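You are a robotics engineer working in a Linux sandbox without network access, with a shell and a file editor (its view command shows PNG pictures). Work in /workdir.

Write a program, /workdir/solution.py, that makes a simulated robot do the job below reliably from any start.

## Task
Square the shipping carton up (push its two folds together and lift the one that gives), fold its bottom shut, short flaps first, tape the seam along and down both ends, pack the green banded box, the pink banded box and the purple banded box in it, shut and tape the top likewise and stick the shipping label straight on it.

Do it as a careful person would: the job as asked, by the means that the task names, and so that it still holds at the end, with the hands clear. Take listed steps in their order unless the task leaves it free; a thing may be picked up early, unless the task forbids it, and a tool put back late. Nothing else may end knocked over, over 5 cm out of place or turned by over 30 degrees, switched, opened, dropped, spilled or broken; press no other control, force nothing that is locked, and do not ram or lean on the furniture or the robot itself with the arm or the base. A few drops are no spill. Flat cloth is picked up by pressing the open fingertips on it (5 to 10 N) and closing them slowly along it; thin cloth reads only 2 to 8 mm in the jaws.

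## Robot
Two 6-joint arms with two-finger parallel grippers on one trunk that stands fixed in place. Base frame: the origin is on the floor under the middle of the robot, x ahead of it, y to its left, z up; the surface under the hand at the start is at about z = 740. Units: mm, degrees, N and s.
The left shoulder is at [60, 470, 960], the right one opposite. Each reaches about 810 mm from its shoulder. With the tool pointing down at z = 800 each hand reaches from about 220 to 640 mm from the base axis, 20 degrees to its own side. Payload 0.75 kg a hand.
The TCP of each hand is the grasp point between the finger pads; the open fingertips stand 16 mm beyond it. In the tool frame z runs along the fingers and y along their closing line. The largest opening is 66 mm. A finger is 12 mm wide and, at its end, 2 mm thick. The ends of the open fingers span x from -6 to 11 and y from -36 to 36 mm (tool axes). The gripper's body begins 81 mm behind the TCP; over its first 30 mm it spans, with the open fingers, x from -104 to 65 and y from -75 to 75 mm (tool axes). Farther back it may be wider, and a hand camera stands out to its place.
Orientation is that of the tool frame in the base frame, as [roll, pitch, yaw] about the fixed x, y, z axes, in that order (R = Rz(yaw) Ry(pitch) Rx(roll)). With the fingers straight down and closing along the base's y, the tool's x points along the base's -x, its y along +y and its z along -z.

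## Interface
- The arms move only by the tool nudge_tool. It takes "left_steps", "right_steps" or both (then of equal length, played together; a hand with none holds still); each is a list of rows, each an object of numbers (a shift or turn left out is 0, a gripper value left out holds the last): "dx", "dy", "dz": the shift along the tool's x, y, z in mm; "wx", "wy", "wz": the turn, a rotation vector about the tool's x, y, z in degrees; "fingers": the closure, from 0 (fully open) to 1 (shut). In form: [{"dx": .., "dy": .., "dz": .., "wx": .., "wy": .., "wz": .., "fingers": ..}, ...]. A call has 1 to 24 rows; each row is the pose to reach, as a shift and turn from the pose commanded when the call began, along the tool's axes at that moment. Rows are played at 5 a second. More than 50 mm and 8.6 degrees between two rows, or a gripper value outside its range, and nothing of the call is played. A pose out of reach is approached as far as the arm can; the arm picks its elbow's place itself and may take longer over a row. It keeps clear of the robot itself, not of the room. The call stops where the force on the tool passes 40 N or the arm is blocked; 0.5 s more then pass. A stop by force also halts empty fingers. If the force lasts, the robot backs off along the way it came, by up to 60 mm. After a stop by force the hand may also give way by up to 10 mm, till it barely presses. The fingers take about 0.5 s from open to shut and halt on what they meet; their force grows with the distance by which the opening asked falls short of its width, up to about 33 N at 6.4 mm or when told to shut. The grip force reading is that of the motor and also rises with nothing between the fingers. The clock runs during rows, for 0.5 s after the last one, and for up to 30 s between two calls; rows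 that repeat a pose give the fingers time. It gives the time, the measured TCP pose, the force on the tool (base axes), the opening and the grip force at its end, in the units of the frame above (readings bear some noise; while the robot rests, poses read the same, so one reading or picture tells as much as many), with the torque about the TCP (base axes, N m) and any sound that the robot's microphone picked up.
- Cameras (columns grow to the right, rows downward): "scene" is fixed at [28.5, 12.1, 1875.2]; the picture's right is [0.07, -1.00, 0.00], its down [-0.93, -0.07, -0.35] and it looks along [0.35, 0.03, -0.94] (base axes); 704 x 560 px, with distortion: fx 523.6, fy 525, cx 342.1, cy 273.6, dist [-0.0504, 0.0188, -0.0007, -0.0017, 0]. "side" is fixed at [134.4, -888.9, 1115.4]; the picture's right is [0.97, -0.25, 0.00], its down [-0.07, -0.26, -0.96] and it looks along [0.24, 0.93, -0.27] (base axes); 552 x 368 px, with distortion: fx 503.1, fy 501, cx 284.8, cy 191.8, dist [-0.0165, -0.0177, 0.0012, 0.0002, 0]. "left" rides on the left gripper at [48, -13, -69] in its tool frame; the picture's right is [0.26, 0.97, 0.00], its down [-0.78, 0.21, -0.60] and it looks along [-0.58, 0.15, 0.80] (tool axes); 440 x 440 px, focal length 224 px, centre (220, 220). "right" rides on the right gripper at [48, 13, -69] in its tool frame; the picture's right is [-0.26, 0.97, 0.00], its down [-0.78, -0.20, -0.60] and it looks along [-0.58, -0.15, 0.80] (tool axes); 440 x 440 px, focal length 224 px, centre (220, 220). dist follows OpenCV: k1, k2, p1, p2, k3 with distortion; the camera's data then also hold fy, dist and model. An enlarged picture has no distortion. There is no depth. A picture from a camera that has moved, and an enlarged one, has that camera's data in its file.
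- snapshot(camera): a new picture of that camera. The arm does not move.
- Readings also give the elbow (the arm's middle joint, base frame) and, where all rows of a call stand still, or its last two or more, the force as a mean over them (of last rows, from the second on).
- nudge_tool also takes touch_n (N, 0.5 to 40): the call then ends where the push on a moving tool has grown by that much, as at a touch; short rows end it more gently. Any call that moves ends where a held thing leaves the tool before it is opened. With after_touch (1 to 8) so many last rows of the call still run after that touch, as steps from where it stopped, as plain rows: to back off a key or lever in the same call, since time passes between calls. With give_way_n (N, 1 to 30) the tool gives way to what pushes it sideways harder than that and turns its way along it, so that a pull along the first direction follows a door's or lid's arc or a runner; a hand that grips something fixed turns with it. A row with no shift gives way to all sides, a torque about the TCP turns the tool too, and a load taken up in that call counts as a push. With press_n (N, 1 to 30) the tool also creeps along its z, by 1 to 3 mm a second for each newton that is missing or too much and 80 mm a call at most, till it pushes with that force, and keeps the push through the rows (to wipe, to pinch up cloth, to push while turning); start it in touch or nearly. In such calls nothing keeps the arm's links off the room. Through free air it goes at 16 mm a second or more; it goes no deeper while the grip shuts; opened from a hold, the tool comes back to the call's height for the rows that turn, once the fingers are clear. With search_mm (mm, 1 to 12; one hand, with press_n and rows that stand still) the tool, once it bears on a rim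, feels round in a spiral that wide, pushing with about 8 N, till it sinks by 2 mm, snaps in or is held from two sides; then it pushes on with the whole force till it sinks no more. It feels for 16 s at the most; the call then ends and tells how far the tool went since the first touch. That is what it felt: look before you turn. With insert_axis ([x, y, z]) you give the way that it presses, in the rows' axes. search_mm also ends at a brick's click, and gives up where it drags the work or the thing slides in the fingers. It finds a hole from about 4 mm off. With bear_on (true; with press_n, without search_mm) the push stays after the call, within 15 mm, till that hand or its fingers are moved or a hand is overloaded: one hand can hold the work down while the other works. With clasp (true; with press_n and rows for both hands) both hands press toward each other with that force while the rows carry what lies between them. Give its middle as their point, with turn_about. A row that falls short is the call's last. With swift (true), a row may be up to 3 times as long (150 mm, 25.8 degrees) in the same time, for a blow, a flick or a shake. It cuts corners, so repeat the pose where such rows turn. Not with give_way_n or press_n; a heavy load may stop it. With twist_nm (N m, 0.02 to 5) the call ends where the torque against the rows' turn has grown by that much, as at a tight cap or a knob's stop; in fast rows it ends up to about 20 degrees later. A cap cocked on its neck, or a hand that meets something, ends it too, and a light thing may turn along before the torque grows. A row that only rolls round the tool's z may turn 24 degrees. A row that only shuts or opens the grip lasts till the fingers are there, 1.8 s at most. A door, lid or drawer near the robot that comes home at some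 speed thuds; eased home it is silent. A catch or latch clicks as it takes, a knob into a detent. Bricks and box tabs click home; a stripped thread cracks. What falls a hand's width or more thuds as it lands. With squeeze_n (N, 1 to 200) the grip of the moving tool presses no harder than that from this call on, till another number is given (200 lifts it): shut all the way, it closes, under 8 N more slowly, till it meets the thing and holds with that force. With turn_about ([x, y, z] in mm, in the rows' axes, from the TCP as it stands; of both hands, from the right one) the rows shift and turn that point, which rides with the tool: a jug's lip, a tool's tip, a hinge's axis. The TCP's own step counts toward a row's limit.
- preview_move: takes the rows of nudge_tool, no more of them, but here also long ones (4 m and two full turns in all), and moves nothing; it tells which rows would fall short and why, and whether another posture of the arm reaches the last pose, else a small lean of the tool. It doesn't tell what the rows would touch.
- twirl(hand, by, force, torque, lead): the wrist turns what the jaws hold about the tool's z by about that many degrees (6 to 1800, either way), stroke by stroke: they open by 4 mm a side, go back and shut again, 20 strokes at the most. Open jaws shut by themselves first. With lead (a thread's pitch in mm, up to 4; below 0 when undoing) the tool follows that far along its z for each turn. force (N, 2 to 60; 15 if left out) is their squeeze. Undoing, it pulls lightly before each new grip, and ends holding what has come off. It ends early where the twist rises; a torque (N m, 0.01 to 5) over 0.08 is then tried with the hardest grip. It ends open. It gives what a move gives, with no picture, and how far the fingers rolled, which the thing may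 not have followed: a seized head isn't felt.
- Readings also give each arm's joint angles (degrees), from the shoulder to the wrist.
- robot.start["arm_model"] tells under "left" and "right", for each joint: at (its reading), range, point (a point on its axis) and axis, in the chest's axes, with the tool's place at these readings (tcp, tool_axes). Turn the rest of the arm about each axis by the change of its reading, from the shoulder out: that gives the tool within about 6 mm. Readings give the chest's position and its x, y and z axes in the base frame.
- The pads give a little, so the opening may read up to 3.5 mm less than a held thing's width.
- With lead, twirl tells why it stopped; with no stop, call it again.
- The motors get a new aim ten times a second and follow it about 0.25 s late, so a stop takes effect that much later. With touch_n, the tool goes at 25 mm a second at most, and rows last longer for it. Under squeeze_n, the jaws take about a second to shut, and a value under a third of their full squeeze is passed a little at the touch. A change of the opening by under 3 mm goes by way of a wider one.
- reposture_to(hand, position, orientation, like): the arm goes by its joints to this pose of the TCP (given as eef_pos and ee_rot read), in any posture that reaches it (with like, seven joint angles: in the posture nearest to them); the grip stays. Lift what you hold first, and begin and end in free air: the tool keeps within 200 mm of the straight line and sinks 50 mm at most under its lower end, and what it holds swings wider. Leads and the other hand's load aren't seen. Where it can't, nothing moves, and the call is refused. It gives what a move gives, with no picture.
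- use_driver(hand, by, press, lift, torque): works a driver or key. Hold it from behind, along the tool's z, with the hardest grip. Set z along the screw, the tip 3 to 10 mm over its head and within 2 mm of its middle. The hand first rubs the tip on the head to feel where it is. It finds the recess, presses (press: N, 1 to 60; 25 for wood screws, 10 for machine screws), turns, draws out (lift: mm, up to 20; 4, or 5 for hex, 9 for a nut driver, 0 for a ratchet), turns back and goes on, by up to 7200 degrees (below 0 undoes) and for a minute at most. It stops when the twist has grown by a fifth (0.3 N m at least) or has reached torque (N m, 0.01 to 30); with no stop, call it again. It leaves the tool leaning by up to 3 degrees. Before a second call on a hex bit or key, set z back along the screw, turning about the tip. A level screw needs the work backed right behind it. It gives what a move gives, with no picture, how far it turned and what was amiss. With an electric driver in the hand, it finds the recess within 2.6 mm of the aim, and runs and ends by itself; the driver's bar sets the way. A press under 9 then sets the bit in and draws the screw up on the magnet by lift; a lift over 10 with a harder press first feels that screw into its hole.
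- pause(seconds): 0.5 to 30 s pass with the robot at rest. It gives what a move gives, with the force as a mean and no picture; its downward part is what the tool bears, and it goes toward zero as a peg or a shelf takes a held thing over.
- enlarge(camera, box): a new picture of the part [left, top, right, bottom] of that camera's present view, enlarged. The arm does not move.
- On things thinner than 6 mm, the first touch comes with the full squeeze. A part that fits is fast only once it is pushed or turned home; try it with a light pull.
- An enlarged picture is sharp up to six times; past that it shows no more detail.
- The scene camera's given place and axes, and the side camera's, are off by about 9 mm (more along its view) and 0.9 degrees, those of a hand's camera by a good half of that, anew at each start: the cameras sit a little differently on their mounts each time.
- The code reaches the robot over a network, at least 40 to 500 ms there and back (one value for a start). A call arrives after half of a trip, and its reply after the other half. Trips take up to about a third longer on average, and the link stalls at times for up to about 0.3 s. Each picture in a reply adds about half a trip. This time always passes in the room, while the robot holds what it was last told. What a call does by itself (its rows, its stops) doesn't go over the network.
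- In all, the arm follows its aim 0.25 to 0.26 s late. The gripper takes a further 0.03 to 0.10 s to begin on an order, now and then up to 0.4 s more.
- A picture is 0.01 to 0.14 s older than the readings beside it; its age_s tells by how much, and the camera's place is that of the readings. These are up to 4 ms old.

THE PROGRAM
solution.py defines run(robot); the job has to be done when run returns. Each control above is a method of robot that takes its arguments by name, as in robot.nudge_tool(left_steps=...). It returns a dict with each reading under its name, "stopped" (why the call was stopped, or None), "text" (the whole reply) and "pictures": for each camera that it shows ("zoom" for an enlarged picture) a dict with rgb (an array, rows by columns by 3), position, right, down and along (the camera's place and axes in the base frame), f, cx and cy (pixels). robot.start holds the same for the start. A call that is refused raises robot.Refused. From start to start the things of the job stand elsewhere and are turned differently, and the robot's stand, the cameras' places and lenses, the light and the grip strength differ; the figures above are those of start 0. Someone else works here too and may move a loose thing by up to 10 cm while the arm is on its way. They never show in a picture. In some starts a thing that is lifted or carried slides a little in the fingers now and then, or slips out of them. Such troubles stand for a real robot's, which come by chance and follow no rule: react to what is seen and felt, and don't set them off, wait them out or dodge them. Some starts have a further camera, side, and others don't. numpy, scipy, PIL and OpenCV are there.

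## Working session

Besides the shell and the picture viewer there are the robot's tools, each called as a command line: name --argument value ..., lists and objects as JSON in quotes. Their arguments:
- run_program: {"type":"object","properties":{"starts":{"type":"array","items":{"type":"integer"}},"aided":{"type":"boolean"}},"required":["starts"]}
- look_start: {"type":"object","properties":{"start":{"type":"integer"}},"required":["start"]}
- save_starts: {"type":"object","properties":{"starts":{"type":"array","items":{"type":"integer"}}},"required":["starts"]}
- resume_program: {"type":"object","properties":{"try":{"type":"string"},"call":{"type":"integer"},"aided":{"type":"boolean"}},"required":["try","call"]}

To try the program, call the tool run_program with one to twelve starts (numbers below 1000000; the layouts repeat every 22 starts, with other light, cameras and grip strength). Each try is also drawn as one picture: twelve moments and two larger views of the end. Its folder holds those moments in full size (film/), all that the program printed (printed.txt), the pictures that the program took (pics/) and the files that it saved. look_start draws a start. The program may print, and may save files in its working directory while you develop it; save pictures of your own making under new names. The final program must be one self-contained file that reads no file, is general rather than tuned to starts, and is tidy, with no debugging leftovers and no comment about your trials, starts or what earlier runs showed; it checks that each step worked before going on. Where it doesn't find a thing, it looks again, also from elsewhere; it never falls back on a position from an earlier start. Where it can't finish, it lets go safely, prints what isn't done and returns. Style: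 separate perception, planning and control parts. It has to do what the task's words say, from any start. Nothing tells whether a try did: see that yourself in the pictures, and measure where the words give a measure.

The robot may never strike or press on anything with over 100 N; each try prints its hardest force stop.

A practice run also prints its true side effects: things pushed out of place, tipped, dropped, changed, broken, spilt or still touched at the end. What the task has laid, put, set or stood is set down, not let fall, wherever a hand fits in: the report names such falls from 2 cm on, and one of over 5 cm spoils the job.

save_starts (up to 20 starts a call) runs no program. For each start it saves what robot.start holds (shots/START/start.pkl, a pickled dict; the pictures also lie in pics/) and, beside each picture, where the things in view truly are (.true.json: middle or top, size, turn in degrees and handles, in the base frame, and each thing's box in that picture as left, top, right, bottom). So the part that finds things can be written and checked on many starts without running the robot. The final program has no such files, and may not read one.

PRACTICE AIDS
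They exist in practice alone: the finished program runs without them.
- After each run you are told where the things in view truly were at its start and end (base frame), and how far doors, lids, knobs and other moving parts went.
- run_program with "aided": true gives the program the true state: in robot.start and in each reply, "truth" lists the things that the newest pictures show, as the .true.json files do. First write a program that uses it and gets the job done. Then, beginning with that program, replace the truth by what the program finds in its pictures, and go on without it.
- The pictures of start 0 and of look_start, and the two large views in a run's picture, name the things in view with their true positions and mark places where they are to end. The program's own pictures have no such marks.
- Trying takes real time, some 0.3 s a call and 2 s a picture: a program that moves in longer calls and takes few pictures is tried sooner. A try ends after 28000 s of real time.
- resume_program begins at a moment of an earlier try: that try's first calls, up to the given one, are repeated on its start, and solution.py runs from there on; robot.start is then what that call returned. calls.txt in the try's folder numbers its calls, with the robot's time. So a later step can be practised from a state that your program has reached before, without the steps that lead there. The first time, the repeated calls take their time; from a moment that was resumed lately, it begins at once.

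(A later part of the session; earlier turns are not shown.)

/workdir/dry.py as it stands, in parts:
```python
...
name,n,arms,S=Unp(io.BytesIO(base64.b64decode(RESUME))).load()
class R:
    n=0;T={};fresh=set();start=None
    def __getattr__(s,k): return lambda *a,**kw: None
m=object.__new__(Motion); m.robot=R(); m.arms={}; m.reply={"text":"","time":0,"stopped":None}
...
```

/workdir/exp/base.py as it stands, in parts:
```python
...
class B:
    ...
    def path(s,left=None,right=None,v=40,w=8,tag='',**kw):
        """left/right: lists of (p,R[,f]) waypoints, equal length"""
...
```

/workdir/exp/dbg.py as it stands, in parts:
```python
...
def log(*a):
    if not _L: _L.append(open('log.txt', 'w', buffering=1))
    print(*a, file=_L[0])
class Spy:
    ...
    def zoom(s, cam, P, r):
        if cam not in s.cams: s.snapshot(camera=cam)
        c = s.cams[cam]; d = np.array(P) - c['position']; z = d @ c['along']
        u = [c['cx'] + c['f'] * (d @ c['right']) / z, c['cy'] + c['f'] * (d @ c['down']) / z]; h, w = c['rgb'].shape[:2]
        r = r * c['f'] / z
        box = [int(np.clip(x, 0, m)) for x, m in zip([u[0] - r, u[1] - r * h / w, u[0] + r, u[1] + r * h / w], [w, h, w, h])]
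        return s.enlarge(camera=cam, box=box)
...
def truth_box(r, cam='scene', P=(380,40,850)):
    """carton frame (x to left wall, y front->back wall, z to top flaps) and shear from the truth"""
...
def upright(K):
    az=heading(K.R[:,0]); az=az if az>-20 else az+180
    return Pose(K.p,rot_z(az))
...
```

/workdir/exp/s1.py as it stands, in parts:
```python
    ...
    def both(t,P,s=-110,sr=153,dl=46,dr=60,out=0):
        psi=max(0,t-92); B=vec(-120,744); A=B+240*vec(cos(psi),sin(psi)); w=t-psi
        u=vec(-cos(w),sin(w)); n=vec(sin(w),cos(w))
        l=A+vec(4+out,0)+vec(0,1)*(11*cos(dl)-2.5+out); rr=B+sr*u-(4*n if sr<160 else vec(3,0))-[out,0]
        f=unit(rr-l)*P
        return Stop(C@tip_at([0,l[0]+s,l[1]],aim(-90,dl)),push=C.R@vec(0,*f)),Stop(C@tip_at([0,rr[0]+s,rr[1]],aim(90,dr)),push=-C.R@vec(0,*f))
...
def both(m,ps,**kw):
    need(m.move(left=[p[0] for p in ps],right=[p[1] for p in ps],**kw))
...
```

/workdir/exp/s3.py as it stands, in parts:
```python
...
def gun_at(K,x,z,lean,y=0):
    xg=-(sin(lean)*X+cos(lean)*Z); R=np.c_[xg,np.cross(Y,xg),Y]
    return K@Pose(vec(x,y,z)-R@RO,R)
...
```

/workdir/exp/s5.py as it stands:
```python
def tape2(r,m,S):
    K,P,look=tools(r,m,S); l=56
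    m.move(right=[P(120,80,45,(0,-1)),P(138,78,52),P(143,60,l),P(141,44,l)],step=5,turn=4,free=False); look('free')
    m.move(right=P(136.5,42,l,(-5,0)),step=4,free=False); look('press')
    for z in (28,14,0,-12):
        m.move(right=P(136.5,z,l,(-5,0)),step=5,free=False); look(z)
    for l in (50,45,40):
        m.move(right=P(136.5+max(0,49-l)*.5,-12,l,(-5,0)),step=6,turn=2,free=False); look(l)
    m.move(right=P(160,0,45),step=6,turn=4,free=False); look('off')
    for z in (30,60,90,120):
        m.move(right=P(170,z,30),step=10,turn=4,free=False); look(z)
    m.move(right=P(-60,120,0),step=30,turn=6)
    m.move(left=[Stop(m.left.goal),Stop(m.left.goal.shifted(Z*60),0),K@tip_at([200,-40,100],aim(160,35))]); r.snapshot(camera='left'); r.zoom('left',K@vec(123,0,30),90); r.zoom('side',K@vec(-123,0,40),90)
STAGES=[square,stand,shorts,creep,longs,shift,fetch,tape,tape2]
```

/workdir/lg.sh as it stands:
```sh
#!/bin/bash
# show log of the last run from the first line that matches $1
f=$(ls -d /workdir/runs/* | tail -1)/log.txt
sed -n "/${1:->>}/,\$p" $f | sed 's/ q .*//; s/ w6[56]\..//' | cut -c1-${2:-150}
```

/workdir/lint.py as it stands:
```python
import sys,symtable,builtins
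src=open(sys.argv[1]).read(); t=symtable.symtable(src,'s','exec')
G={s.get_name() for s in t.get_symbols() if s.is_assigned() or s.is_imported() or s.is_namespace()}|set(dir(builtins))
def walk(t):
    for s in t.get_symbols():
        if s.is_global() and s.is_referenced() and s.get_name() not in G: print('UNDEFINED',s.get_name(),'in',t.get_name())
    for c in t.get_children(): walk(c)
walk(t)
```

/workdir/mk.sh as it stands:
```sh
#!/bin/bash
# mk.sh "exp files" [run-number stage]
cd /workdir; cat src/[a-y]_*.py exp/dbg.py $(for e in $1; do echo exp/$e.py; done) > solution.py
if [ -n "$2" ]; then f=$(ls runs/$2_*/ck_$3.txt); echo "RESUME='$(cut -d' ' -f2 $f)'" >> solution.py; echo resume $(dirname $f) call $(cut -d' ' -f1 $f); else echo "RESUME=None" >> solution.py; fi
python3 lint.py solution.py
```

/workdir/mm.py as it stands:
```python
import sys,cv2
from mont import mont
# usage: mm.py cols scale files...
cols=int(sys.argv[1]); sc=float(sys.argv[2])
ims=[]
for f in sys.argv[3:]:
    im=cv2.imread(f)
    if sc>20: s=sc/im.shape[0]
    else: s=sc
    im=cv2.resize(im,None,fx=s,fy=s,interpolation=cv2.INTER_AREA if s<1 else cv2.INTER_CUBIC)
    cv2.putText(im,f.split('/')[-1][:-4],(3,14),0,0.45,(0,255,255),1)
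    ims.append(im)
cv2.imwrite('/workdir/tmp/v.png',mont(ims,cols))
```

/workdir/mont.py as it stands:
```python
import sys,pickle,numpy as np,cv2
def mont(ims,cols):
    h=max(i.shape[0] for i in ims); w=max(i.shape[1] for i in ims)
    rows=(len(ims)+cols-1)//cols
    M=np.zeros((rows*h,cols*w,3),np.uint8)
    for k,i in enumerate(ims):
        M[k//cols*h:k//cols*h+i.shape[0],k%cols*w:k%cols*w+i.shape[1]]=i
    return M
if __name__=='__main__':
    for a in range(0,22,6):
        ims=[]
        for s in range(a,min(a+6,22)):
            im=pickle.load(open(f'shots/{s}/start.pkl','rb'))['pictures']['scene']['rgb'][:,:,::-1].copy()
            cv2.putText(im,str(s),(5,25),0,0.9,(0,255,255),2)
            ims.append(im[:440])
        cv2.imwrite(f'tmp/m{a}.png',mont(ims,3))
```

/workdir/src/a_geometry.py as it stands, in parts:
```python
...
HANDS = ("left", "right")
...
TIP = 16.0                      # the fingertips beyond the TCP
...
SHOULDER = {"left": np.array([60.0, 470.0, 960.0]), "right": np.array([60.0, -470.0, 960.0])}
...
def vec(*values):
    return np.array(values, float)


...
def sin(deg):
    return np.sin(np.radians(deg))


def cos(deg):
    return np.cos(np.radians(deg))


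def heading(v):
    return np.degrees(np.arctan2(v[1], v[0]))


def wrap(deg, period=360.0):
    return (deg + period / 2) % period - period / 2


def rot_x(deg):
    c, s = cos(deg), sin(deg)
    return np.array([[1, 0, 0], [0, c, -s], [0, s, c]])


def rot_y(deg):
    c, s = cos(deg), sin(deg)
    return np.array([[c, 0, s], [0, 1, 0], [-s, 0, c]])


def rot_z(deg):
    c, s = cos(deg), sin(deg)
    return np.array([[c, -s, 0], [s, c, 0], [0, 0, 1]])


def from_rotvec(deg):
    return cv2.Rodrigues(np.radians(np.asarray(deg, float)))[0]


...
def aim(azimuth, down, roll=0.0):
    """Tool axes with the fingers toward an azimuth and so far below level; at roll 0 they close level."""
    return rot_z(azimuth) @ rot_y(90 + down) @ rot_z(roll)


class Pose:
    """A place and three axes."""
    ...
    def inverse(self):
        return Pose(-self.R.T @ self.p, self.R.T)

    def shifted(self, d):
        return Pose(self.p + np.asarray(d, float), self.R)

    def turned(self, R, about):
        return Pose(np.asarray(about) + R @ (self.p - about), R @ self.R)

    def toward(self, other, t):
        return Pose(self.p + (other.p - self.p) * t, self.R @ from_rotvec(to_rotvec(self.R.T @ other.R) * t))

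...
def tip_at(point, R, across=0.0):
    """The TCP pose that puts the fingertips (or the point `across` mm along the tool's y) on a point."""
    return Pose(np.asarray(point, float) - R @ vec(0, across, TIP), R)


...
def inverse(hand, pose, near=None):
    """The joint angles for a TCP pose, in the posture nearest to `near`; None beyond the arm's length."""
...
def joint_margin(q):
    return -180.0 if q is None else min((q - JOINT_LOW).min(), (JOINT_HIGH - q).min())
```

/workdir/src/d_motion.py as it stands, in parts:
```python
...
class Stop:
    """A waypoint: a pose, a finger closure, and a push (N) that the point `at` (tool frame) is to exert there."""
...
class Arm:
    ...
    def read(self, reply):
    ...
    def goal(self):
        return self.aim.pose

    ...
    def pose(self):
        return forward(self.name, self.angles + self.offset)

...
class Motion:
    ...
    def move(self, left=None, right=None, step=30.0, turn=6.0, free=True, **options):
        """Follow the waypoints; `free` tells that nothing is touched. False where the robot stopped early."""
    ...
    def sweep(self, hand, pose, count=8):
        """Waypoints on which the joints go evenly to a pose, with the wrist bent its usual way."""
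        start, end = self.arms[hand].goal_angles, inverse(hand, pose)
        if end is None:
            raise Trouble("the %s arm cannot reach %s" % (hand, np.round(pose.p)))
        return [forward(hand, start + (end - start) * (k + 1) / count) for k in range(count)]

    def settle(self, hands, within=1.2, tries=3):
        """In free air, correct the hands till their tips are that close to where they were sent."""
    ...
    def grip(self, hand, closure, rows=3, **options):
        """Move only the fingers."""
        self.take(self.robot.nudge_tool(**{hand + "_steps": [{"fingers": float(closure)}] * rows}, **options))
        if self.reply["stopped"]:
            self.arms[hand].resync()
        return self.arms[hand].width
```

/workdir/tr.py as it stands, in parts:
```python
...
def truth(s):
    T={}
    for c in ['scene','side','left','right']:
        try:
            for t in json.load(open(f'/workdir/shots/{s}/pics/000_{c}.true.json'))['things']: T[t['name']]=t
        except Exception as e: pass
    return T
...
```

resume_program --try "034_start14" --call 144 --aided true

```text
start 14: the program ran to its end; ended at 560 s after 23 calls; force stops 0; side effects: tape gun is still touched; picture: runs/037_start14/film.png
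truly, at the start (base frame, mm): shipping carton middle [378.0, 113.0, 742.0], turned -90.0 degrees; green banded box middle [517.0, 448.0, 800.0], turned 81.0 degrees; shipping carton inside top [319.0, 113.0, 826.0], turned -90.0 degrees; pink banded box middle [418.0, 461.0, 800.0], turned 83.0 degrees; purple banded box middle [319.0, 473.0, 800.0], turned 85.0 degrees; shipping label middle [413.0, -417.0, 821.0], turned -90.0 degrees; shipping carton back bottom flap middle [271.0, -52.0, 751.0], turned to 0.0 degrees (shut 90.0, open 0.0); shipping carton back wall middle [378.0, -52.0, 751.0], turned to 178.0 degrees (shut 90.0, open 0.0); shipping carton right bottom flap middle [275.0, -90.0, 745.0], turned to -0.0 degrees (shut 90.0, open 0.0); shipping carton front bottom flap middle [271.0, 113.0, 742.0], turned to 0.0 degrees (shut 90.0, open 0.0); goods board middle [418.0, 461.0, 743.0], turned 83.0 degrees; shipping carton left bottom flap middle [275.0, 151.0, 749.0], turned to 0.0 degrees (shut 90.0, open 0.0); shipping carton right wall middle [378.0, -90.0, 745.0], turned to 2.0 degrees (shut 90.0, open 0.0); shipping carton left wall middle [378.0, 150.0, 749.0], turned to 2.0 degrees (shut 90.0, open 0.0); shipping carton back top flap middle [485.0, -52.0, 751.0], turned to 0.0 degrees (shut 90.0, open 0.0); shipping carton front top flap middle [485.0, 113.0, 742.0], turned to 0.0 degrees (shut 90.0, open 0.0)
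truly, at the end (base frame, mm): shipping carton middle [337.0, -70.0, 888.0], turned -33.0 degrees; green banded box middle [517.0, 448.0, 800.0], turned 81.0 degrees; shipping carton inside top [382.0, 1.0, 947.0], turned -33.0 degrees; pink banded box middle [418.0, 461.0, 800.0], turned 83.0 degrees; purple banded box middle [319.0, 473.0, 800.0], turned 85.0 degrees; shipping label middle [413.0, -417.0, 821.0], turned -90.0 degrees; red tape gun middle [476.0, -59.0, 1152.0], turned 94.0 degrees; shipping carton left bottom flap middle [316.0, 42.0, 949.0], turned to 90.0 degrees (shut 90.0, open 0.0); shipping carton left wall middle [282.0, 65.0, 888.0], turned to 88.2 degrees (shut 90.0, open 0.0); shipping carton back bottom flap middle [409.0, 34.0, 952.0], turned to 90.3 degrees (shut 90.0, open 0.0); shipping carton front bottom flap middle [359.0, -35.0, 952.0], turned to 90.2 degrees (shut 90.0, open 0.0); shipping carton back wall middle [432.0, 70.0, 888.0], turned to 91.8 degrees (shut 90.0, open 0.0); shipping carton left top flap middle [282.0, 65.0, 785.0], turned to -0.0 degrees (shut 90.0, open 0.0); shipping carton right bottom flap middle [452.0, -42.0, 949.0], turned to 90.1 degrees (shut 90.0, open 0.0); shipping carton front top flap middle [337.0, -69.0, 781.0], turned to 1.5 degrees (shut 90.0, open 0.0); shipping carton right wall middle [487.0, -66.0, 888.0], turned to 88.2 degrees (shut 90.0, open 0.0)
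truly, parts that move: shipping carton back bottom flap turns from 90 (shut) to 0 (open) degrees: 0 at the start, 0 to 90.3 on the way, 90.3 at the end; shipping carton back wall turns from 90 (shut) to 0 (open) degrees: 178 at the start, 91.8 to 178 on the way, 91.8 at the end; shipping carton right bottom flap turns from 90 (shut) to 0 (open) degrees: -0 at the start, -0 to 90.1 on the way, 90.1 at the end; shipping carton front bottom flap turns from 90 (shut) to 0 (open) degrees: 0 at the start, 0 to 90.3 on the way, 90.2 at the end; shipping carton left bottom flap turns from 90 (shut) to 0 (open) degrees: 0 at the start, 0 to 90 on the way, 90 at the end; shipping carton right wall turns from 90 (shut) to 0 (open) degrees: 2 at the start, 2 to 88.2 on the way, 88.2 at the end; shipping carton left wall turns from 90 (shut) to 0 (open) degrees: 2 at the start, 2 to 88.2 on the way, 88.2 at the end; shipping carton back top flap turns from 90 (shut) to 0 (open) degrees: 0 at the start, 0 to 0.3 on the way, 0.3 at the end
```

```bash
cd /workdir; ./lg.sh '>>' 110 | grep '>>\|stopped'; R=$(ls -d runs/* | tail -1)/pics; python3 mm.py 2 500 $(ls $R/*zoom.png | tail -2)
```

```text
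>> ==== tape2
#146 >> box [382.5   0.8 887.9] az 147.6 x_z -0.0 up [   0    0 -100] fit 0.6 th 88 baB=90 frB=90 leB=90 riB=9
>> free roller [148.3  -2.9  50.4] []
>> press roller [135.4  -2.6  53.5] ['heard: rip']
>> 28 roller [133.7  -2.1  45.5] ['heard: rip']
>> 14 roller [133.7  -2.9  30.2] ['heard: rip']
>> 0 roller [133.6  -3.4  15.7] []
>> -12 roller [133.2  -4.5   4. ] []
>> 50 roller [132.2  -3.8  -1.8] []
>> 45 roller [131.4  -3.4  -0.7] []
>> 40 roller [134.2  -4.    3.8] []
>> off roller [168.7  -3.4   7.4] []
>> 30 roller [177.9  -1.9  35.8] []
>> 60 roller [178.3  -2.6  65.3] []
>> 90 roller [177.8  -3.4  98. ] ['heard: snap']
>> 120 roller [176.1  -3.1 128.8] []
>> checkpoint tape2 167
```

View /workdir/tmp/v.png

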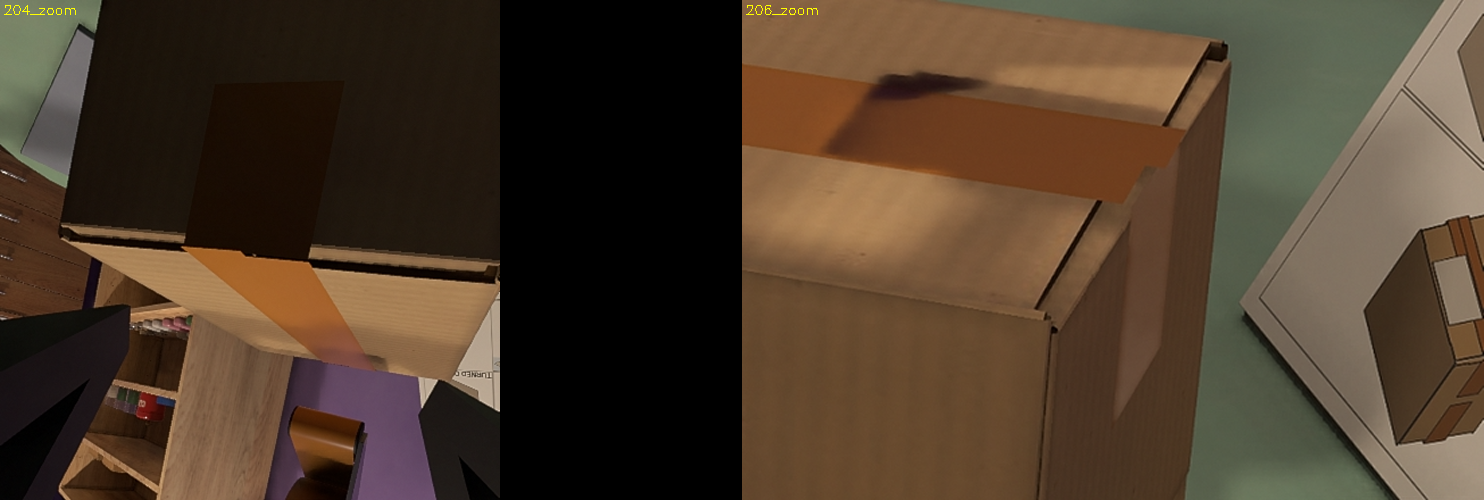

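```bash
cd /workdir
cat tr.py; cat > tmp/c.py <<'EOF'
import sys; sys.path.insert(0,'/workdir')
from tr import *
exec(open('/workdir/src/a_geometry.py').read())
np.set_printoptions(precision=0,suppress=True,linewidth=200)
for s in range(22):
    T=truth(s); out=[]
    for k,v in T.items():
        if 'banded' in k:
            c=vec(*v['centre']); best=[]
            for az in (v['yaw']+90,v['yaw']-90):
                q=inverse('left',Pose([c[0],c[1],845],aim(az,75))); w=Pose([c[0],c[1],845],aim(az,75))@vec(0,0,-200)
                best.append((round(float(joint_margin(q))),round(np.linalg.norm(w-SHOULDER['left']))))
            out.append('%s %4d %s'%(c[:2],v['yaw'],sorted(best,key=lambda b:(b[0]<5,b[1]))[0]))
    g=T.get('goods board',{}); print(s,' | '.join(sorted(out)))
print(v,g)
EOF
python3 tmp/c.py
```

```text
import json,pickle
def truth(s):
    T={}
    for c in ['scene','side','left','right']:
        try:
            for t in json.load(open(f'/workdir/shots/{s}/pics/000_{c}.true.json'))['things']: T[t['name']]=t
        except Exception as e: pass
    return T
def start(s): return pickle.load(open(f'/workdir/shots/{s}/start.pkl','rb'))
0 [474. 477.] -113 (54, 376) | [567. 441.] -111 (40, 465) | [660. 405.] -109 (22, 559)
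1 [400. 465.] -107 (46, 301) | [496. 440.] -105 (52, 394) | [593. 414.] -103 (36, 491)
2 [384. 347.]  -16 (57, 355) | [408. 444.]  -14 (58, 353) | [432. 541.]  -12 (55, 370)
3 [376. 368.]  107 (46, 301) | [472. 394.]  105 (54, 381) | [569. 420.]  103 (40, 469)
4 [369. 496.]   74 (40, 274) | [464. 466.]   72 (56, 363) | [559. 435.]   70 (42, 457)
5 [397. 390.]  -65 (50, 317) | [486. 435.]  -63 (52, 392) | [575. 480.]  -61 (38, 476)
6 [362. 407.]  -56 (43, 286) | [443. 465.]  -54 (58, 352) | [525. 523.]  -52 (46, 432)
7 [567. 348.]  -10 (29, 527) | [581. 447.]   -8 (30, 525) | [596. 546.]   -6 (27, 537)
8 [338. 333.]  172 (48, 308) | [356. 431.]  170 (48, 311) | [373. 530.]  168 (49, 312)
9 [434. 334.]  177 (52, 394) | [443. 434.]  175 (51, 396) | [452. 533.]  173 (52, 394)
10 [399. 422.]  114 (48, 310) | [491. 460.]  112 (52, 392) | [584. 498.]  110 (38, 482)
11 [420. 489.]   61 (52, 327) | [506. 438.]   59 (49, 409) | [592. 386.]   57 (35, 498)
12 [432. 533.] -153 (55, 373) | [481. 446.] -151 (50, 404) | [530. 358.] -149 (42, 455)
13 [417. 366.]  151 (55, 372) | [468. 452.]  149 (52, 394) | [519. 539.]  147 (45, 439)
14 [319. 473.]   85 (30, 222) | [418. 461.]   83 (50, 316) | [517. 448.]   81 (49, 414)
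15 [487. 317.]  -14 (42, 458) | [507. 415.]  -12 (42, 456) | [527. 513.]  -10 (40, 465)
16 [436. 422.]  113 (56, 344) | [529. 458.]  111 (46, 429) | [622. 494.]  109 (31, 519)
17 [473. 508.] -172 (47, 423) | [491. 410.] -170 (46, 429) | [509. 311.] -168 (42, 458)
18 [460. 396.] -100 (56, 364) | [560. 382.]  -98 (41, 463) | [659. 369.]  -96 (21, 561)
19 [526. 365.]  -25 (39, 476) | [566. 457.]  -23 (35, 496) | [606. 549.]  -21 (28, 534)
20 [366. 372.]   87 (42, 283) | [466. 363.]   85 (54, 377) | [566. 355.]   83 (39, 474)
21 [439. 419.]  115 (57, 349) | [531. 459.]  113 (46, 432) | [623. 498.]  111 (30, 521)
{'name': 'red tape gun', 'centre': [413.0, -263.0, 775.0], 'size': [307.0, 125.0, 58.0], 'yaw': 3.0, 'tilt': 0, 'foot_top_z': [746.0, 804.0], 'handles': [[321.0, -285.0, 775.0]], 'box': [0, 135, 88, 255]} {}
```

```bash
cd /workdir; sed -i "s/(v\['yaw'\]+90,v\['yaw'\]-90)/(v['yaw'],v['yaw']+180)/; s/^print(v,g)//" tmp/c.py; python3 tmp/c.py; python3 -c "
from tr import *
print([v for k,v in truth(0).items() if 'green' in k])"
```

```text
0 [474. 477.] -113 (50, 404) | [567. 441.] -111 (34, 501) | [660. 405.] -109 (7, 599)
1 [400. 465.] -107 (55, 339) | [496. 440.] -105 (45, 437) | [593. 414.] -103 (27, 538)
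2 [384. 347.]  -16 (47, 305) | [408. 444.]  -14 (48, 308) | [432. 541.]  -12 (55, 341)
3 [376. 368.]  107 (49, 315) | [472. 394.]  105 (50, 407) | [569. 420.]  103 (34, 503)
4 [369. 496.]   74 (47, 306) | [464. 466.]   72 (51, 399) | [559. 435.]   70 (35, 495)
5 [397. 390.]  -65 (52, 326) | [486. 435.]  -63 (49, 410) | [575. 480.]  -61 (34, 499)
6 [362. 407.]  -56 (43, 285) | [443. 465.]  -54 (56, 363) | [525. 523.]  -52 (43, 450)
7 [567. 348.]  -10 (39, 476) | [581. 447.]   -8 (38, 476) | [596. 546.]   -6 (35, 497)
8 [338. 333.]  172 (40, 273) | [356. 431.]  170 (37, 259) | [373. 530.]  168 (42, 283)
9 [434. 334.]  177 (57, 357) | [443. 434.]  175 (55, 342) | [452. 533.]  173 (57, 356)
10 [399. 422.]  114 (52, 327) | [491. 460.]  112 (47, 421) | [584. 498.]  110 (31, 518)
11 [420. 489.]   61 (56, 345) | [506. 438.]   59 (46, 433) | [592. 386.]   57 (29, 526)
12 [432. 533.] -153 (54, 337) | [481. 446.] -151 (53, 387) | [530. 358.] -149 (42, 454)
13 [417. 366.]  151 (53, 331) | [468. 452.]  149 (55, 372) | [519. 539.]  147 (45, 434)
14 [319. 473.]   85 (40, 271) | [418. 461.]   83 (56, 365) | [517. 448.]   81 (41, 461)
15 [487. 317.]  -14 (49, 410) | [507. 415.]  -12 (50, 406) | [527. 513.]  -10 (47, 426)
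16 [436. 422.]  113 (56, 364) | [529. 458.]  111 (41, 459) | [622. 494.]  109 (23, 556)
17 [473. 508.] -172 (55, 371) | [491. 410.] -170 (52, 394) | [509. 311.] -168 (44, 440)
18 [460. 396.] -100 (48, 417) | [560. 382.]  -98 (32, 515) | [659. 369.]  -96 (-180, 611)
19 [526. 365.]  -25 (45, 434) | [566. 457.]  -23 (40, 465) | [606. 549.]  -21 (32, 513)
20 [366. 372.]   87 (51, 322) | [466. 363.]   85 (47, 422) | [566. 355.]   83 (30, 522)
21 [439. 419.]  115 (56, 366) | [531. 459.]  113 (41, 459) | [623. 498.]  111 (23, 555)
[{'name': 'green banded box', 'centre': [474.0, 477.0, 800.0], 'size': [146.0, 56.0, 108.0], 'yaw': -113.0, 'tilt': 0, 'foot_top_z': [746.0, 854.0]}]
```

```bash
cd /workdir; cat > tmp/c.py <<'EOF'
exec(open('/workdir/src/a_geometry.py').read())
np.set_printoptions(precision=0,suppress=True,linewidth=200)
def chain(h,ps):
    q=inverse(h,ps[0]); out=[]
    for p in ps:
        q=inverse(h,p,q); out.append(q)
        if q is None: return out
    return out
for sgn in (1,-1):
  for mid in (-25,0,25):
    path=[(Pose([355,-25,888],rot_z(148)),180,-35),(Pose([355,-10,920],rot_z(135)),180,-35),(Pose([360,20,940],rot_z(115)),180,-35),(Pose([370,60,950],rot_z(90)),180,-30)]
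    path+=[(Pose([370,60,950],rot_z(90)),f,np.interp(f,[0,90,180],[35,mid,-30])) for f in range(165,-1,-15)]+[(Pose([370,110,807],rot_z(90)),0,35)]
    ps=[K@Pose(R=rot_x(sgn*f))@tip_at([124.5,0,0],aim(180,psi)) for K,f,psi in path]
    qs=chain('left',ps); print(sgn,mid,min(joint_margin(q) for q in qs).round(),'max step',max(np.abs(a-b).max() for a,b in zip(qs,qs[1:])).round(),qs[0],qs[3],qs[9],qs[-1])
EOF
python3 tmp/c.py
```

```text
1 -25 -154.0 max step 66.0 [ 83.  15. 123. -89.  40. -55.] [  18.    7.  123. -105.  -59. -121.] [  22.   15.  145.  -44.  -76. -257.] [  11.   26.  128.  -98.  -54. -329.]
1 0 -154.0 max step 66.0 [ 83.  15. 123. -89.  40. -55.] [  18.    7.  123. -105.  -59. -121.] [  13.   23.  128.  -79.  -84. -242.] [  11.   26.  128.  -98.  -54. -329.]
1 25 -154.0 max step 66.0 [ 83.  15. 123. -89.  40. -55.] [  18.    7.  123. -105.  -59. -121.] [  13.   33.  106.  -99.  -98. -230.] [  11.   26.  128.  -98.  -54. -329.]
-1 -25 7.0 max step 66.0 [ 83.  15. 123. -89.  40. -55.] [  18.    7.  123. -105.  -59. -121.] [ 13.  33. 106. -99. -98. -50.] [ 11.  26. 128. -98. -54.  31.]
-1 0 20.0 max step 66.0 [ 83.  15. 123. -89.  40. -55.] [  18.    7.  123. -105.  -59. -121.] [ 13.  23. 128. -79. -84. -62.] [ 11.  26. 128. -98. -54.  31.]
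-1 25 20.0 max step 66.0 [ 83.  15. 123. -89.  40. -55.] [  18.    7.  123. -105.  -59. -121.] [ 22.  15. 145. -44. -76. -77.] [ 11.  26. 128. -98. -54.  31.]
```

```bash
cd /workdir; cat > exp/s6.py <<'EOF'
def putback(r,m,S):
    K=S['K']; H=S['H']; G=Pose([411,-275,0],rot_z(5))
    m.move(left=Stop(tip_at([300,230,1030],aim(-70,40)),1))
    N=vec(148,-52,746); up=lambda p,d,yaw=0: (G@Pose().turned(rot_z(yaw)@rot_y(p),N)).shifted(d)@H
    m.move(right=[gun_at(K,-185,110,-10,60)@H,up(85,[-130,50,170],-80),up(75,[-130,30,110],-35),up(68,[-80,10,40]),up(60,[-48,0,12])],step=15,turn=5)
    m.settle(['right'],3)
    m.right.load,m.right.load_at=1.5,H.inverse()@vec(-50,-17,775)
    m.move(right=[up(p,[-p*.8,0,0]) for p in range(60,-1,-10)],step=12,turn=4,free=False)
    m.right.load=0; m.move(right=[up(0,[0,0,-2])]*2,free=False); r.zoom('side',[411,-275,790],200); log('>> gun',r.T['red tape gun'])
    m.grip('right',0.2); m.move(right=up(0,[0,0,0]).shifted(-60*(G@H).R[:,2]),step=12); m.move(right=m.right.goal.shifted(Z*110))
    r.zoom('side',[411,-275,790],200); log('>> gun',r.T['red tape gun'])
def carry(r,m,T):
    K,th=truth_box(r); K=upright(K); x=K.R[:,0]; T=Pose([*T.p[:2],K.p[2]],T.R); h=15 if K.p[2]>850 else 30
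    def c(K,P,out=0,lift=0):
        a=heading(K.R[:,0]); x=K.R[:,0]; d=30 if h==15 else 55
        return (Stop(tip_at(K@vec(125+out,0,h+lift),aim(np.interp(a,[90,148],[-95,-73]),d)),1,push=-x*P),
                Stop(tip_at(K@vec(-125-out,0,h+lift),aim(np.interp(a,[90,148],[90,115]),d)),1,push=x*P))
    l,rr=c(K,0,50,110)
    m.move(left=[Stop(p,1) for p in m.sweep('left',l.pose)],right=[Stop(p,1) for p in m.sweep('right',rr.pose)],turn=8)
    both(m,[c(K,0,22)]); m.settle(HANDS,2); P=6 if h==15 else 9; up=10 if h==15 else 4
    both(m,[c(K,0),c(K,P)],step=5,free=False)
    both(m,[c(K.shifted(Z*up),P)]+[c(K.toward(T,t).shifted(Z*up),P) for t in (.25,.5,.75,1)]+[c(T.shifted(-Z*2),P),c(T.shifted(-Z*2),0)],step=10,turn=4,free=False)
    both(m,[c(T,0,25)],step=8); truth_box(r)
def back(r,m,S): carry(r,m,Pose([375,40,0],rot_z(90)))
def flip(r,m,S):
    K,th=truth_box(r); K=upright(K)
    def c(K,f,P,out=0,up=0):
        F=K@Pose(R=rot_x(f)); x=K.R[:,0]; psi=np.interp(f,[0,45,90,135,180],[55,25,0,-25,-50]); p=vec(0,0,30)
        return (Stop((F@tip_at(p+X*(124.5+out),aim(180,psi))).shifted(Z*up),0,push=-x*P),Stop(tip_at(F@(p-X*(124.5+out))+Z*up,aim(90,45)),1,push=x*P))
    m.move(left=m.left.goal.shifted([0,30,120]))
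    m.move(left=[Stop(p,0) for p in m.sweep('left',c(K,180,0,50,150)[0].pose)],turn=8)
    both(m,[c(K,180,0,22)]); m.settle(HANDS,2)
    both(m,[c(K,180,0),c(K,180,6)],step=5,free=False)
    A=Pose([375,40,945],rot_z(90)); B=Pose([370,110,806.5],rot_z(90))
    both(m,[c(K.shifted(Z*20),180,6)]+[c(A,f,6) for f in (170,150,135,120,105,90)],step=10,turn=5,free=False); truth_box(r)
    both(m,[c(A,f,6) for f in (75,60,45,30)]+[c(A.toward(B,.5),10,6),c(B.shifted(Z*20),0,6)],step=10,turn=5,free=False); truth_box(r)
    both(m,[c(B.shifted(-Z*3),0,6),c(B.shifted(-Z*3),0,0)],step=4,free=False); truth_box(r)
    both(m,[c(B,0,0,25),c(B,0,0,45,160)],step=15); truth_box(r)
def splay(r,m,S):
    K,th=truth_box(r); K=upright(K)
    def at(y,z,P=0): return Stop(K@tip_at([15,y,z],aim(180,60)),1,push=K.R@Y*P),Stop(K@tip_at([-15,-y,z],aim(0,60)),1,push=-K.R@Y*P)
    both(m,[at(52,185)]); m.settle(HANDS,2)
    both(m,[at(52,112),at(85,112,1),at(125,108,2)],step=8,free=False); truth_box(r)
    r.pause(seconds=6)
    both(m,[at(70,125),at(70,190)],step=12,free=False); truth_box(r)
    m.move(right=K@tip_at([-230,0,190],aim(0,60)))
def pack(r,m,S):
    r.zoom('scene',[450,450,800],250); boxes=sorted([v for k,v in r.T.items() if 'banded' in k],key=lambda v:np.linalg.norm(v['centre'][:2]-SHOULDER['left'][:2]))
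    for b,side in zip(boxes,(-1,1,0)):
        radial=heading(b['centre'][:2]-SHOULDER['left'][:2]); B=Pose([*b['centre'][:2],746],rot_z(radial+wrap(b['yaw']-radial,180)))
        H=Pose([0,0,105],aim(0,75)); g=B@H
        m.move(left=[Stop(p,0) for p in m.sweep('left',g.shifted(Z*150),4)],turn=8)
        m.move(left=g.shifted(Z*35)); m.settle(['left']); m.move(left=g,step=8); m.settle(['left'],2,1)
        log('>> w',m.grip('left',1)); m.left.load,m.left.load_at=2,H.inverse()@vec(0,0,54)
        m.move(left=[g.shifted(Z*20),g.shifted(Z*130)],step=20,free=False)
        K,th=truth_box(r); K=upright(K)
        T=(K@Pose([84*side,0,-59.5],rot_z(-90))).turned(from_rotvec(-side*15*K.R[:,1]),K@vec(56*side,0,-59.5))@H
        m.move(left=[Pose([380,340,1078],T.R),T.shifted(Z*222)],turn=8); m.settle(['left'],2); r.zoom('side',K@vec(0,0,150),200)
        m.move(left=T.shifted(Z*15),step=15); m.settle(['left'],2,1)
        m.left.load=0; m.move(left=[T.shifted(-Z*2)]*2,step=5,free=False); truth_box(r); log('>>',[(k[:4],K.inverse()@vec(*v['centre']),v['tilt']) for k,v in r.T.items() if 'banded' in k])
        m.grip('left',0); m.move(left=[T.shifted(-T.R[:,2]*30),T.shifted(-T.R[:,2]*30+Z*120)],step=12)
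        m.move(left=Pose([380,340,1000],T.R))
    K,th=truth_box(r); log('>>',[(k[:4],upright(K).inverse()@vec(*v['centre']),v['tilt']) for k,v in r.T.items() if 'banded' in k])
def top(r,m,S):
    K,th=truth_box(r); K=upright(K)
    def short(side,f,y,gap=0):
        n=vec(side*cos(f),0,sin(f)); return vec(side*121.75,y,60.7)+48*vec(-side*sin(f),0,cos(f))+n*(3.75+gap),n
    def L(f,y,rho,P=0,gap=0,Q=0):
        p,n=short(1,f,y,gap); return Stop(K@tip_at(p,rot_x(rho)@aim(180,np.interp(f,[20,90],[35,45])),across=34),0,push=K.R@(-n*P-Y*Q),at=(0,34,TIP))
    def R(f,P=0,gap=0):
        p,n=short(-1,f,-20,gap); return Stop(K@tip_at(p,aim(0,np.interp(f,[20,90],[35,55]))),1,push=K.R@(-n*P))
    l,rr=L(0,58,15,0,35),R(0,0,35)
    both(m,[(Stop(l.pose.shifted(Z*60+K.R@X*30),0),Stop(rr.pose.shifted(Z*60),1)),(l,rr)]); m.settle(HANDS,2)
    both(m,[(L(f,58,15,2),R(f,2)) for f in (0,15,30,45,60)],step=8,free=False); truth_box(r)
    both(m,[(L(f,58,15,3),R(f,3)) for f in (75,92)],step=8,free=False); truth_box(r); r.zoom('side',K@vec(0,0,70),200)
    for y,rho in ((45,30),(20,30),(-10,28),(-35,16),(-42,3)):
        m.move(left=L(92,y,rho,3,0,2),step=6,turn=3,free=False); truth_box(r)
    r.zoom('side',K@vec(0,0,70),200)
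STAGES=[square,stand,shorts,creep,longs,shift,fetch,tape,tape2,putback,back,flip,splay,pack,top]
EOF
./mk.sh "s1 s2 s3 s4 s5 s6" 037 tape2; cat >> dry.py <<'EOF'
EOF
sed -i "s/^    n=0;T={};fresh=set();start=None/    n=0;fresh=set();start=None;T={'red tape gun':0,**{'%d banded'%i:dict(centre=np.array([319.+100*i,460,800]),yaw=83,tilt=0) for i in range(3)}}/" dry.py
python3 dry.py "{'putback':P2,'back':P2,'flip':Pose([375,40,888],rot_z(90)),**{k:Pose([370,110,806.5],rot_z(90)) for k in ('splay','pack','top')}}" 2>&1 | tail -7
python3 -c "
exec(open('src/a_geometry.py').read())
print((rot_x(30)@aim(180,45)).round(2))"
```

```text
resume runs/037_start14 call 167
UNDEFINED r in top
UNDEFINED m in top
UNDEFINED K in top
UNDEFINED L in top
UNDEFINED R in top
UNDEFINED l in top
UNDEFINED rr in top
UNDEFINED y in top
UNDEFINED rho in top
UNDEFINED f in top
  File "/workdir/dry.py", line 23, in <module>
    G['truth_box']=lambda *a,**k:(DRY[f.__name__],90); worst.clear(); f(m.robot,m,S)
                                                                      ~^^^^^^^^^^^^^
  File "<string>", line 670, in back
  File "<string>", line 665, in carry
  File "<string>", line 321, in sweep
x.Trouble: the right arm cannot reach [ 539. -105. 1021.]
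[[ 0.71 -0.   -0.71]
 [ 0.35 -0.87  0.35]
 [-0.61 -0.5  -0.61]]
```

```bash
cd /workdir; sed -i 's/def top(r/def lid(r/; s/pack,top\]/pack,lid]/; s/l,rr=c(K,0,50,110)/l,rr=c(K,0,35,60)/' exp/s6.py; ./mk.sh "s1 s2 s3 s4 s5 s6" 037 tape2; python3 dry.py "{'putback':P2,'back':P2,'flip':Pose([375,40,888],rot_z(90)),**{k:Pose([370,110,806.5],rot_z(90)) for k in ('splay','pack','lid')}}" 2>&1 | tail -7
```

```text
resume runs/037_start14 call 167
    G['truth_box']=lambda *a,**k:(DRY[f.__name__],90); worst.clear(); f(m.robot,m,S)
                                                                      ~^^^^^^^^^^^^^
  File "<string>", line 688, in splay
  File "<string>", line 494, in both
  File "<string>", line 282, in move
  File "<string>", line 225, in commands
x.Trouble: the right arm cannot reach [ 422.   87. 1005.]
```

```bash
cd /workdir; sed -i 's/B=Pose(\[370,110,806.5\]/B=Pose([370,80,806.5]/; s/return Stop(K@tip_at(\[15,y,z\],aim(180,60)),1,push=K.R@Y\*P),Stop(K@tip_at(\[-15,-y,z\],aim(0,60)),1,push=-K.R@Y\*P)/return Stop(K@tip_at([15,-y,z],aim(180,60)),1,push=-K.R@Y*P),Stop(K@tip_at([-15,y,z],aim(0,60)),1,push=K.R@Y*P)/' exp/s6.py; ./mk.sh "s1 s2 s3 s4 s5 s6" 037 tape2; python3 dry.py "{'putback':P2,'back':P2,'flip':Pose([375,40,888],rot_z(90)),**{k:Pose([370,80,806.5],rot_z(90)) for k in ('splay','pack','lid')}}" 2>&1 | tail -7
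```

```text
resume runs/037_start14 call 167
putback margin/reach/q5 {'left': array([ 40., 291.,  15.]), 'right': array([  3., 566.,  15.])}
back margin/reach/q5 {'left': array([ 17., 357.,  17.]), 'right': array([ 14., 592.,  38.])}
flip margin/reach/q5 {'left': array([ 41., 429.,  38.]), 'right': array([ 41., 440.,  34.])}
splay margin/reach/q5 {'left': array([ 36., 530.,  54.]), 'right': array([ 38., 545.,  43.])}
pack margin/reach/q5 {'left': array([ 24., 562.,  41.])}
lid margin/reach/q5 {'left': array([ 40., 401.,  46.]), 'right': array([ 37., 490.,  40.])}
```

resume_program --try "037_start14" --call 167 --aided true

```text
start 14: the program ran to its end; ended at 780 s after 131 calls; force stops 8, the hardest at 44 N; side effects: parcel back is still touched; order green was dropped, not set down; order pink was dropped, not set down; green banded box was let fall 13 cm into its place; pink banded box was let fall 17 cm into its place; picture: runs/038_start14/film.png
truly, at the start (base frame, mm): shipping carton middle [378.0, 113.0, 742.0], turned -90.0 degrees; green banded box middle [517.0, 448.0, 800.0], turned 81.0 degrees; shipping carton inside top [319.0, 113.0, 826.0], turned -90.0 degrees; pink banded box middle [418.0, 461.0, 800.0], turned 83.0 degrees; purple banded box middle [319.0, 473.0, 800.0], turned 85.0 degrees; shipping label middle [413.0, -417.0, 821.0], turned -90.0 degrees; shipping carton back bottom flap middle [271.0, -52.0, 751.0], turned to 0.0 degrees (shut 90.0, open 0.0); shipping carton back wall middle [378.0, -52.0, 751.0], turned to 178.0 degrees (shut 90.0, open 0.0); shipping carton right bottom flap middle [275.0, -90.0, 745.0], turned to -0.0 degrees (shut 90.0, open 0.0); shipping carton front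 bottom flap middle [271.0, 113.0, 742.0], turned to 0.0 degrees (shut 90.0, open 0.0); goods board middle [418.0, 461.0, 743.0], turned 83.0 degrees; shipping carton left bottom flap middle [275.0, 151.0, 749.0], turned to 0.0 degrees (shut 90.0, open 0.0); shipping carton right wall middle [378.0, -90.0, 745.0], turned to 2.0 degrees (shut 90.0, open 0.0); shipping carton left wall middle [378.0, 150.0, 749.0], turned to 2.0 degrees (shut 90.0, open 0.0); shipping carton back top flap middle [485.0, -52.0, 751.0], turned to 0.0 degrees (shut 90.0, open 0.0); shipping carton front top flap middle [485.0, 113.0, 742.0], turned to 0.0 degrees (shut 90.0, open 0.0)
truly, at the end (base frame, mm): shipping carton middle [445.0, 96.0, 742.0], turned -97.0 degrees; green banded box middle [260.0, 305.0, 813.0], turned 61.0 degrees; shipping carton inside top [387.0, 103.0, 826.0], turned -97.0 degrees; pink banded box middle [427.0, 349.0, 773.0], turned -22.0 degrees; purple banded box middle [459.0, 94.0, 938.0], turned -2.0 degrees; shipping label middle [413.0, -417.0, 821.0], turned -90.0 degrees; shipping carton back wall middle [445.0, 91.0, 910.0], turned to 91.8 degrees (shut 90.0, open 0.0); shipping carton right wall middle [431.0, -28.0, 826.0], turned to 88.2 degrees (shut 90.0, open 0.0); shipping carton left wall middle [459.0, 214.0, 826.0], turned to 88.2 degrees (shut 90.0, open 0.0); shipping carton back top flap middle [551.0, 79.0, 909.0], turned to 1.4 degrees (shut 90.0, open 0.0); shipping carton right bottom flap middle [375.0, 21.0, 827.0], turned to 89.7 degrees (shut 90.0, open 0.0); shipping carton back bottom flap middle [380.0, 98.0, 868.0], turned to 89.8 degrees (shut 90.0, open 0.0); shipping carton left top flap middle [561.0, 203.0, 826.0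], turned to -0.0 degrees (shut 90.0, open 0.0); shipping carton right top flap middle [533.0, -39.0, 826.0], turned to -0.0 degrees (shut 90.0, open 0.0); shipping carton front bottom flap middle [381.0, 103.0, 784.0], turned to 90.0 degrees (shut 90.0, open 0.0); shipping carton front top flap middle [551.0, 84.0, 742.0], turned to 1.2 degrees (shut 90.0, open 0.0)
truly, parts that move: shipping carton back bottom flap turns from 90 (shut) to 0 (open) degrees: 0 at the start, 0 to 90.3 on the way, 89.8 at the end; shipping carton back wall turns from 90 (shut) to 0 (open) degrees: 178 at the start, 91.8 to 178 on the way, 91.8 at the end; shipping carton right bottom flap turns from 90 (shut) to 0 (open) degrees: -0 at the start, -0 to 90.1 on the way, 89.7 at the end; shipping carton front bottom flap turns from 90 (shut) to 0 (open) degrees: 0 at the start, 0 to 90.3 on the way, 90 at the end; shipping carton left bottom flap turns from 90 (shut) to 0 (open) degrees: 0 at the start, 0 to 90 on the way, 89.7 at the end; shipping carton right wall turns from 90 (shut) to 0 (open) degrees: 2 at the start, 2 to 88.2 on the way, 88.2 at the end; shipping carton left wall turns from 90 (shut) to 0 (open) degrees: 2 at the start, 2 to 88.2 on the way, 88.2 at the end; shipping carton back top flap turns from 90 (shut) to 0 (open) degrees: 0 at the start, 0 to 1.6 on the way, 1.4 at the end
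```

```bash
cd /workdir; ./lg.sh '>>' 190 | grep '>>\|!!' | sed 's/x_z//; s/fit [0-9.]* //; s/array//g'
```

```text
>> ==== putback
>> gun {'name': 'red tape gun', 'centre': [416.0, -266.0, 778.0], 'size': [307.0, 125.0, 58.0], 'yaw': 5.0, 'tilt': 1, 'foot_top_z': [746.0, 811.0], 'handles': [[324.0, -292.0, 780.0]]}
>> gun {'name': 'red tape gun', 'centre': [415.0, -268.0, 775.0], 'size': [307.0, 125.0, 58.0], 'yaw': 5.0, 'tilt': 0, 'foot_top_z': [746.0, 804.0], 'handles': [[324.0, -294.0, 775.0]]}
>> checkpoint putback 181
>> ==== back
#183 >> box [384.2  -0.2 888. ] az 147.5  -0.0 up [   0    0 -100] th 88 baB=90 frB=90 leB=90 riB=90 frT=2
#192 >> box [375.3  42.  887.9] az 89.4  0.0 up [   0    0 -100] th 88 baB=90 frB=90 leB=90 riB=90 leT=-0 riT=-0
>> checkpoint back 192
>> ==== flip
#193 >> box [375.3  42.  887.9] az 89.4  0.0 up [   0    0 -100] th 88 baB=90 frB=90 leB=90 riB=90 leT=-0 riT=-0
#201 >> box [408.6  39.7 930.6] az 91.4  -1.2 up [ 96   2 -28] th 88 baB=90 frB=90 leB=90 riB=90 baT=1 leT=-0 riT=-0
#204 >> box [374.3  80.4 847.8] az 89.6  -0.1 up [80 -1 61] th 88 baB=90 frB=90 leB=90 riB=90 baT=1 frT=-0 leT=-0 riT=0
#206 >> box [385.5  79.3 847. ] az 89.8  -0.0 up [86  0 52] th 88 baB=90 frB=90 leB=90 riB=90 baT=1 frT=-0 leT=-0 riT=0
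#208 >> box [436.   76.5 826. ] az 86.8  -0.0 up [100  -6   0] th 88 baB=90 frB=90 leB=90 riB=90 baT=1 leT=-0 riT=0
>> checkpoint flip 208
>> ==== splay
#209 >> box [436.   76.5 826. ] az 86.8  -0.0 up [100  -6   0] th 88 baB=90 frB=90 leB=90 riB=90 baT=1 leT=-0 riT=0
#215 >> box [436.   76.5 826. ] az 86.8  -0.0 up [100  -6   0] th 88 baB=90 frB=90 leB=90 riB=90 baT=1 frT=1 leT=-0 riT=0
#218 >> box [436.   76.5 826. ] az 86.8  -0.0 up [100  -6   0] th 88 baB=90 frB=90 leB=90 riB=90 baT=1 leT=-0 riT=0
>> checkpoint splay 219
>> ==== pack
>> w 53.8
#229 >> box [436.   76.5 825.9] az 86.8  -0.0 up [100  -6   0] th 88 baB=90 riB=90 baT=1 riT=0
     !! ['stopped in row 12 (left hand): the force on the tool passed its limit at 40 N (the readings are from after the stop); the commanded pose is now the measured one']
     !! ['stopped in row 20 (left hand): the force on the tool passed its limit at 40 N (the readings are from after the stop); the commanded pose is now the measured one']
#237 >> box [444.8  72.6 826. ] az 84.9  -0.0 up [100  -9   0] th 88 baB=90 frB=90 leB=90 riB=90 baT=1 leT=-0 riT=0
>> [('gree', ([375.5, -60. , -25.9]), 0), ('pink', ([382.9,  39.6, -25.9]), 0), ('purp', ([-79.2,  -7.5, 146.1]), 20)]
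>> w 54.4
#247 >> box [442.7  92.6 826. ] az 83.0  0.0 up [ 99 -12   0] th 88 baB=90 leB=90 riB=90 baT=1 leT=-0 riT=0
     !! ['stopped in row 11 (left hand): the force on the tool passed its limit at 40 N (the readings are from after the stop); the commanded pose is now the measured one']
     !! ['stopped in row 15 (left hand): the force on the tool passed its limit at 40 N (the readings are from after the stop); the commanded pose is now the measured one']
#252 >> box [443.3  92.1 826. ] az 83.2  0.0 up [ 99 -12   0] th 88 baB=90 frB=90 leB=90 riB=90 baT=1 leT=-0 riT=0
>> [('gree', ([361.8, -30.6, -26. ]), 0), ('pink', ([ 65.2, -11.5, 144. ]), 10), ('purp', ([-16.3, -28.5, 114. ]), 90)]
     !! ['stopped in row 7 (left hand): the force on the tool passed its limit at 42 N (the readings are from after the stop); the commanded pose is now the measured one']
     !! ['heard: thud']
>> w 54.4
#265 >> box [443.4  92.  825.9] az 83.2  -0.1 up [ 99 -12   0] th 88 baB=90 riB=90 baT=1 leT=-0 riT=-0
     !! ['stopped in row 7 (left hand): the force on the tool passed its limit at 40 N (the readings are from after the stop); the commanded pose is now the measured one']
     !! ['stopped in row 10 (left hand): the force on the tool passed its limit at 40 N (the readings are from after the stop); the commanded pose is now the measured one']
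#273 >> box [444.9  91.7 827.1] az 83.0  0.0 up [ 99 -12  -1] th 88 baB=90 leB=90 riB=90 baT=1 leT=-0 riT=-0
>> [('gree', ([  1.9, -15.4, 194.1]), 1), ('pink', ([253. ,  48.8, -52.9]), 86), ('purp', ([  2. , -16.4, 113.1]), 90)]
     !! ['stopped in row 10 (left hand): the force on the tool passed its limit at 44 N (the readings are from after the stop); the commanded pose is now the measured one']
#277 >> box [443.6  91.7 826. ] az 83.1  -0.0 up [ 99 -12   0] th 88 baB=90 leB=90 riB=90 leT=-0 riT=-0
>> [('gree', ([189.8, 206.9, -13. ]), 90), ('pink', ([253.5,  47.4, -53. ]), 86), ('purp', ([  2.1, -14.3, 112. ]), 90)]
>> checkpoint pack 277
>> ==== lid
#278 >> box [443.6  91.7 826. ] az 83.1  -0.0 up [ 99 -12   0] th 88 baB=90 leB=90 riB=90 leT=-0 riT=-0
#284 >> box [443.7  92.1 826. ] az 83.2  0.0 up [ 99 -12   0] th 88 baB=90 frB=90 leB=90 riB=90 baT=1 leT=-0 riT=-0
#286 >> box [444.3  92.3 826. ] az 83.2  0.0 up [ 99 -12   0] th 88 baB=90 frB=90 leB=90 riB=90 baT=1 leT=-0 riT=-0
#289 >> box [444.5  92.8 826. ] az 83.3  -0.0 up [ 99 -12   0] th 88 baB=90 frB=90 leB=90 riB=90 baT=1 leT=-0 riT=-0
#291 >> box [444.7  93.  826. ] az 83.4  0.1 up [ 99 -12   0] th 88 baB=90 frB=90 leB=90 riB=90 baT=1 leT=-0 riT=-0
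#293 >> box [444.9  93.2 826. ] az 83.3  0.0 up [ 99 -12   0] th 88 baB=90 frB=90 leB=90 riB=90 baT=1 leT=-0 riT=-0
#295 >> box [445.   93.2 826. ] az 83.4  -0.0 up [ 99 -12   0] th 88 baB=90 frB=90 leB=90 riB=90 baT=1 leT=-0 riT=-0
#297 >> box [445.   93.4 826. ] az 83.5  -0.0 up [ 99 -11   0] th 88 baB=90 frB=90 leB=90 riB=90 baT=1 leT=-0 riT=-0
>> checkpoint lid 298
```

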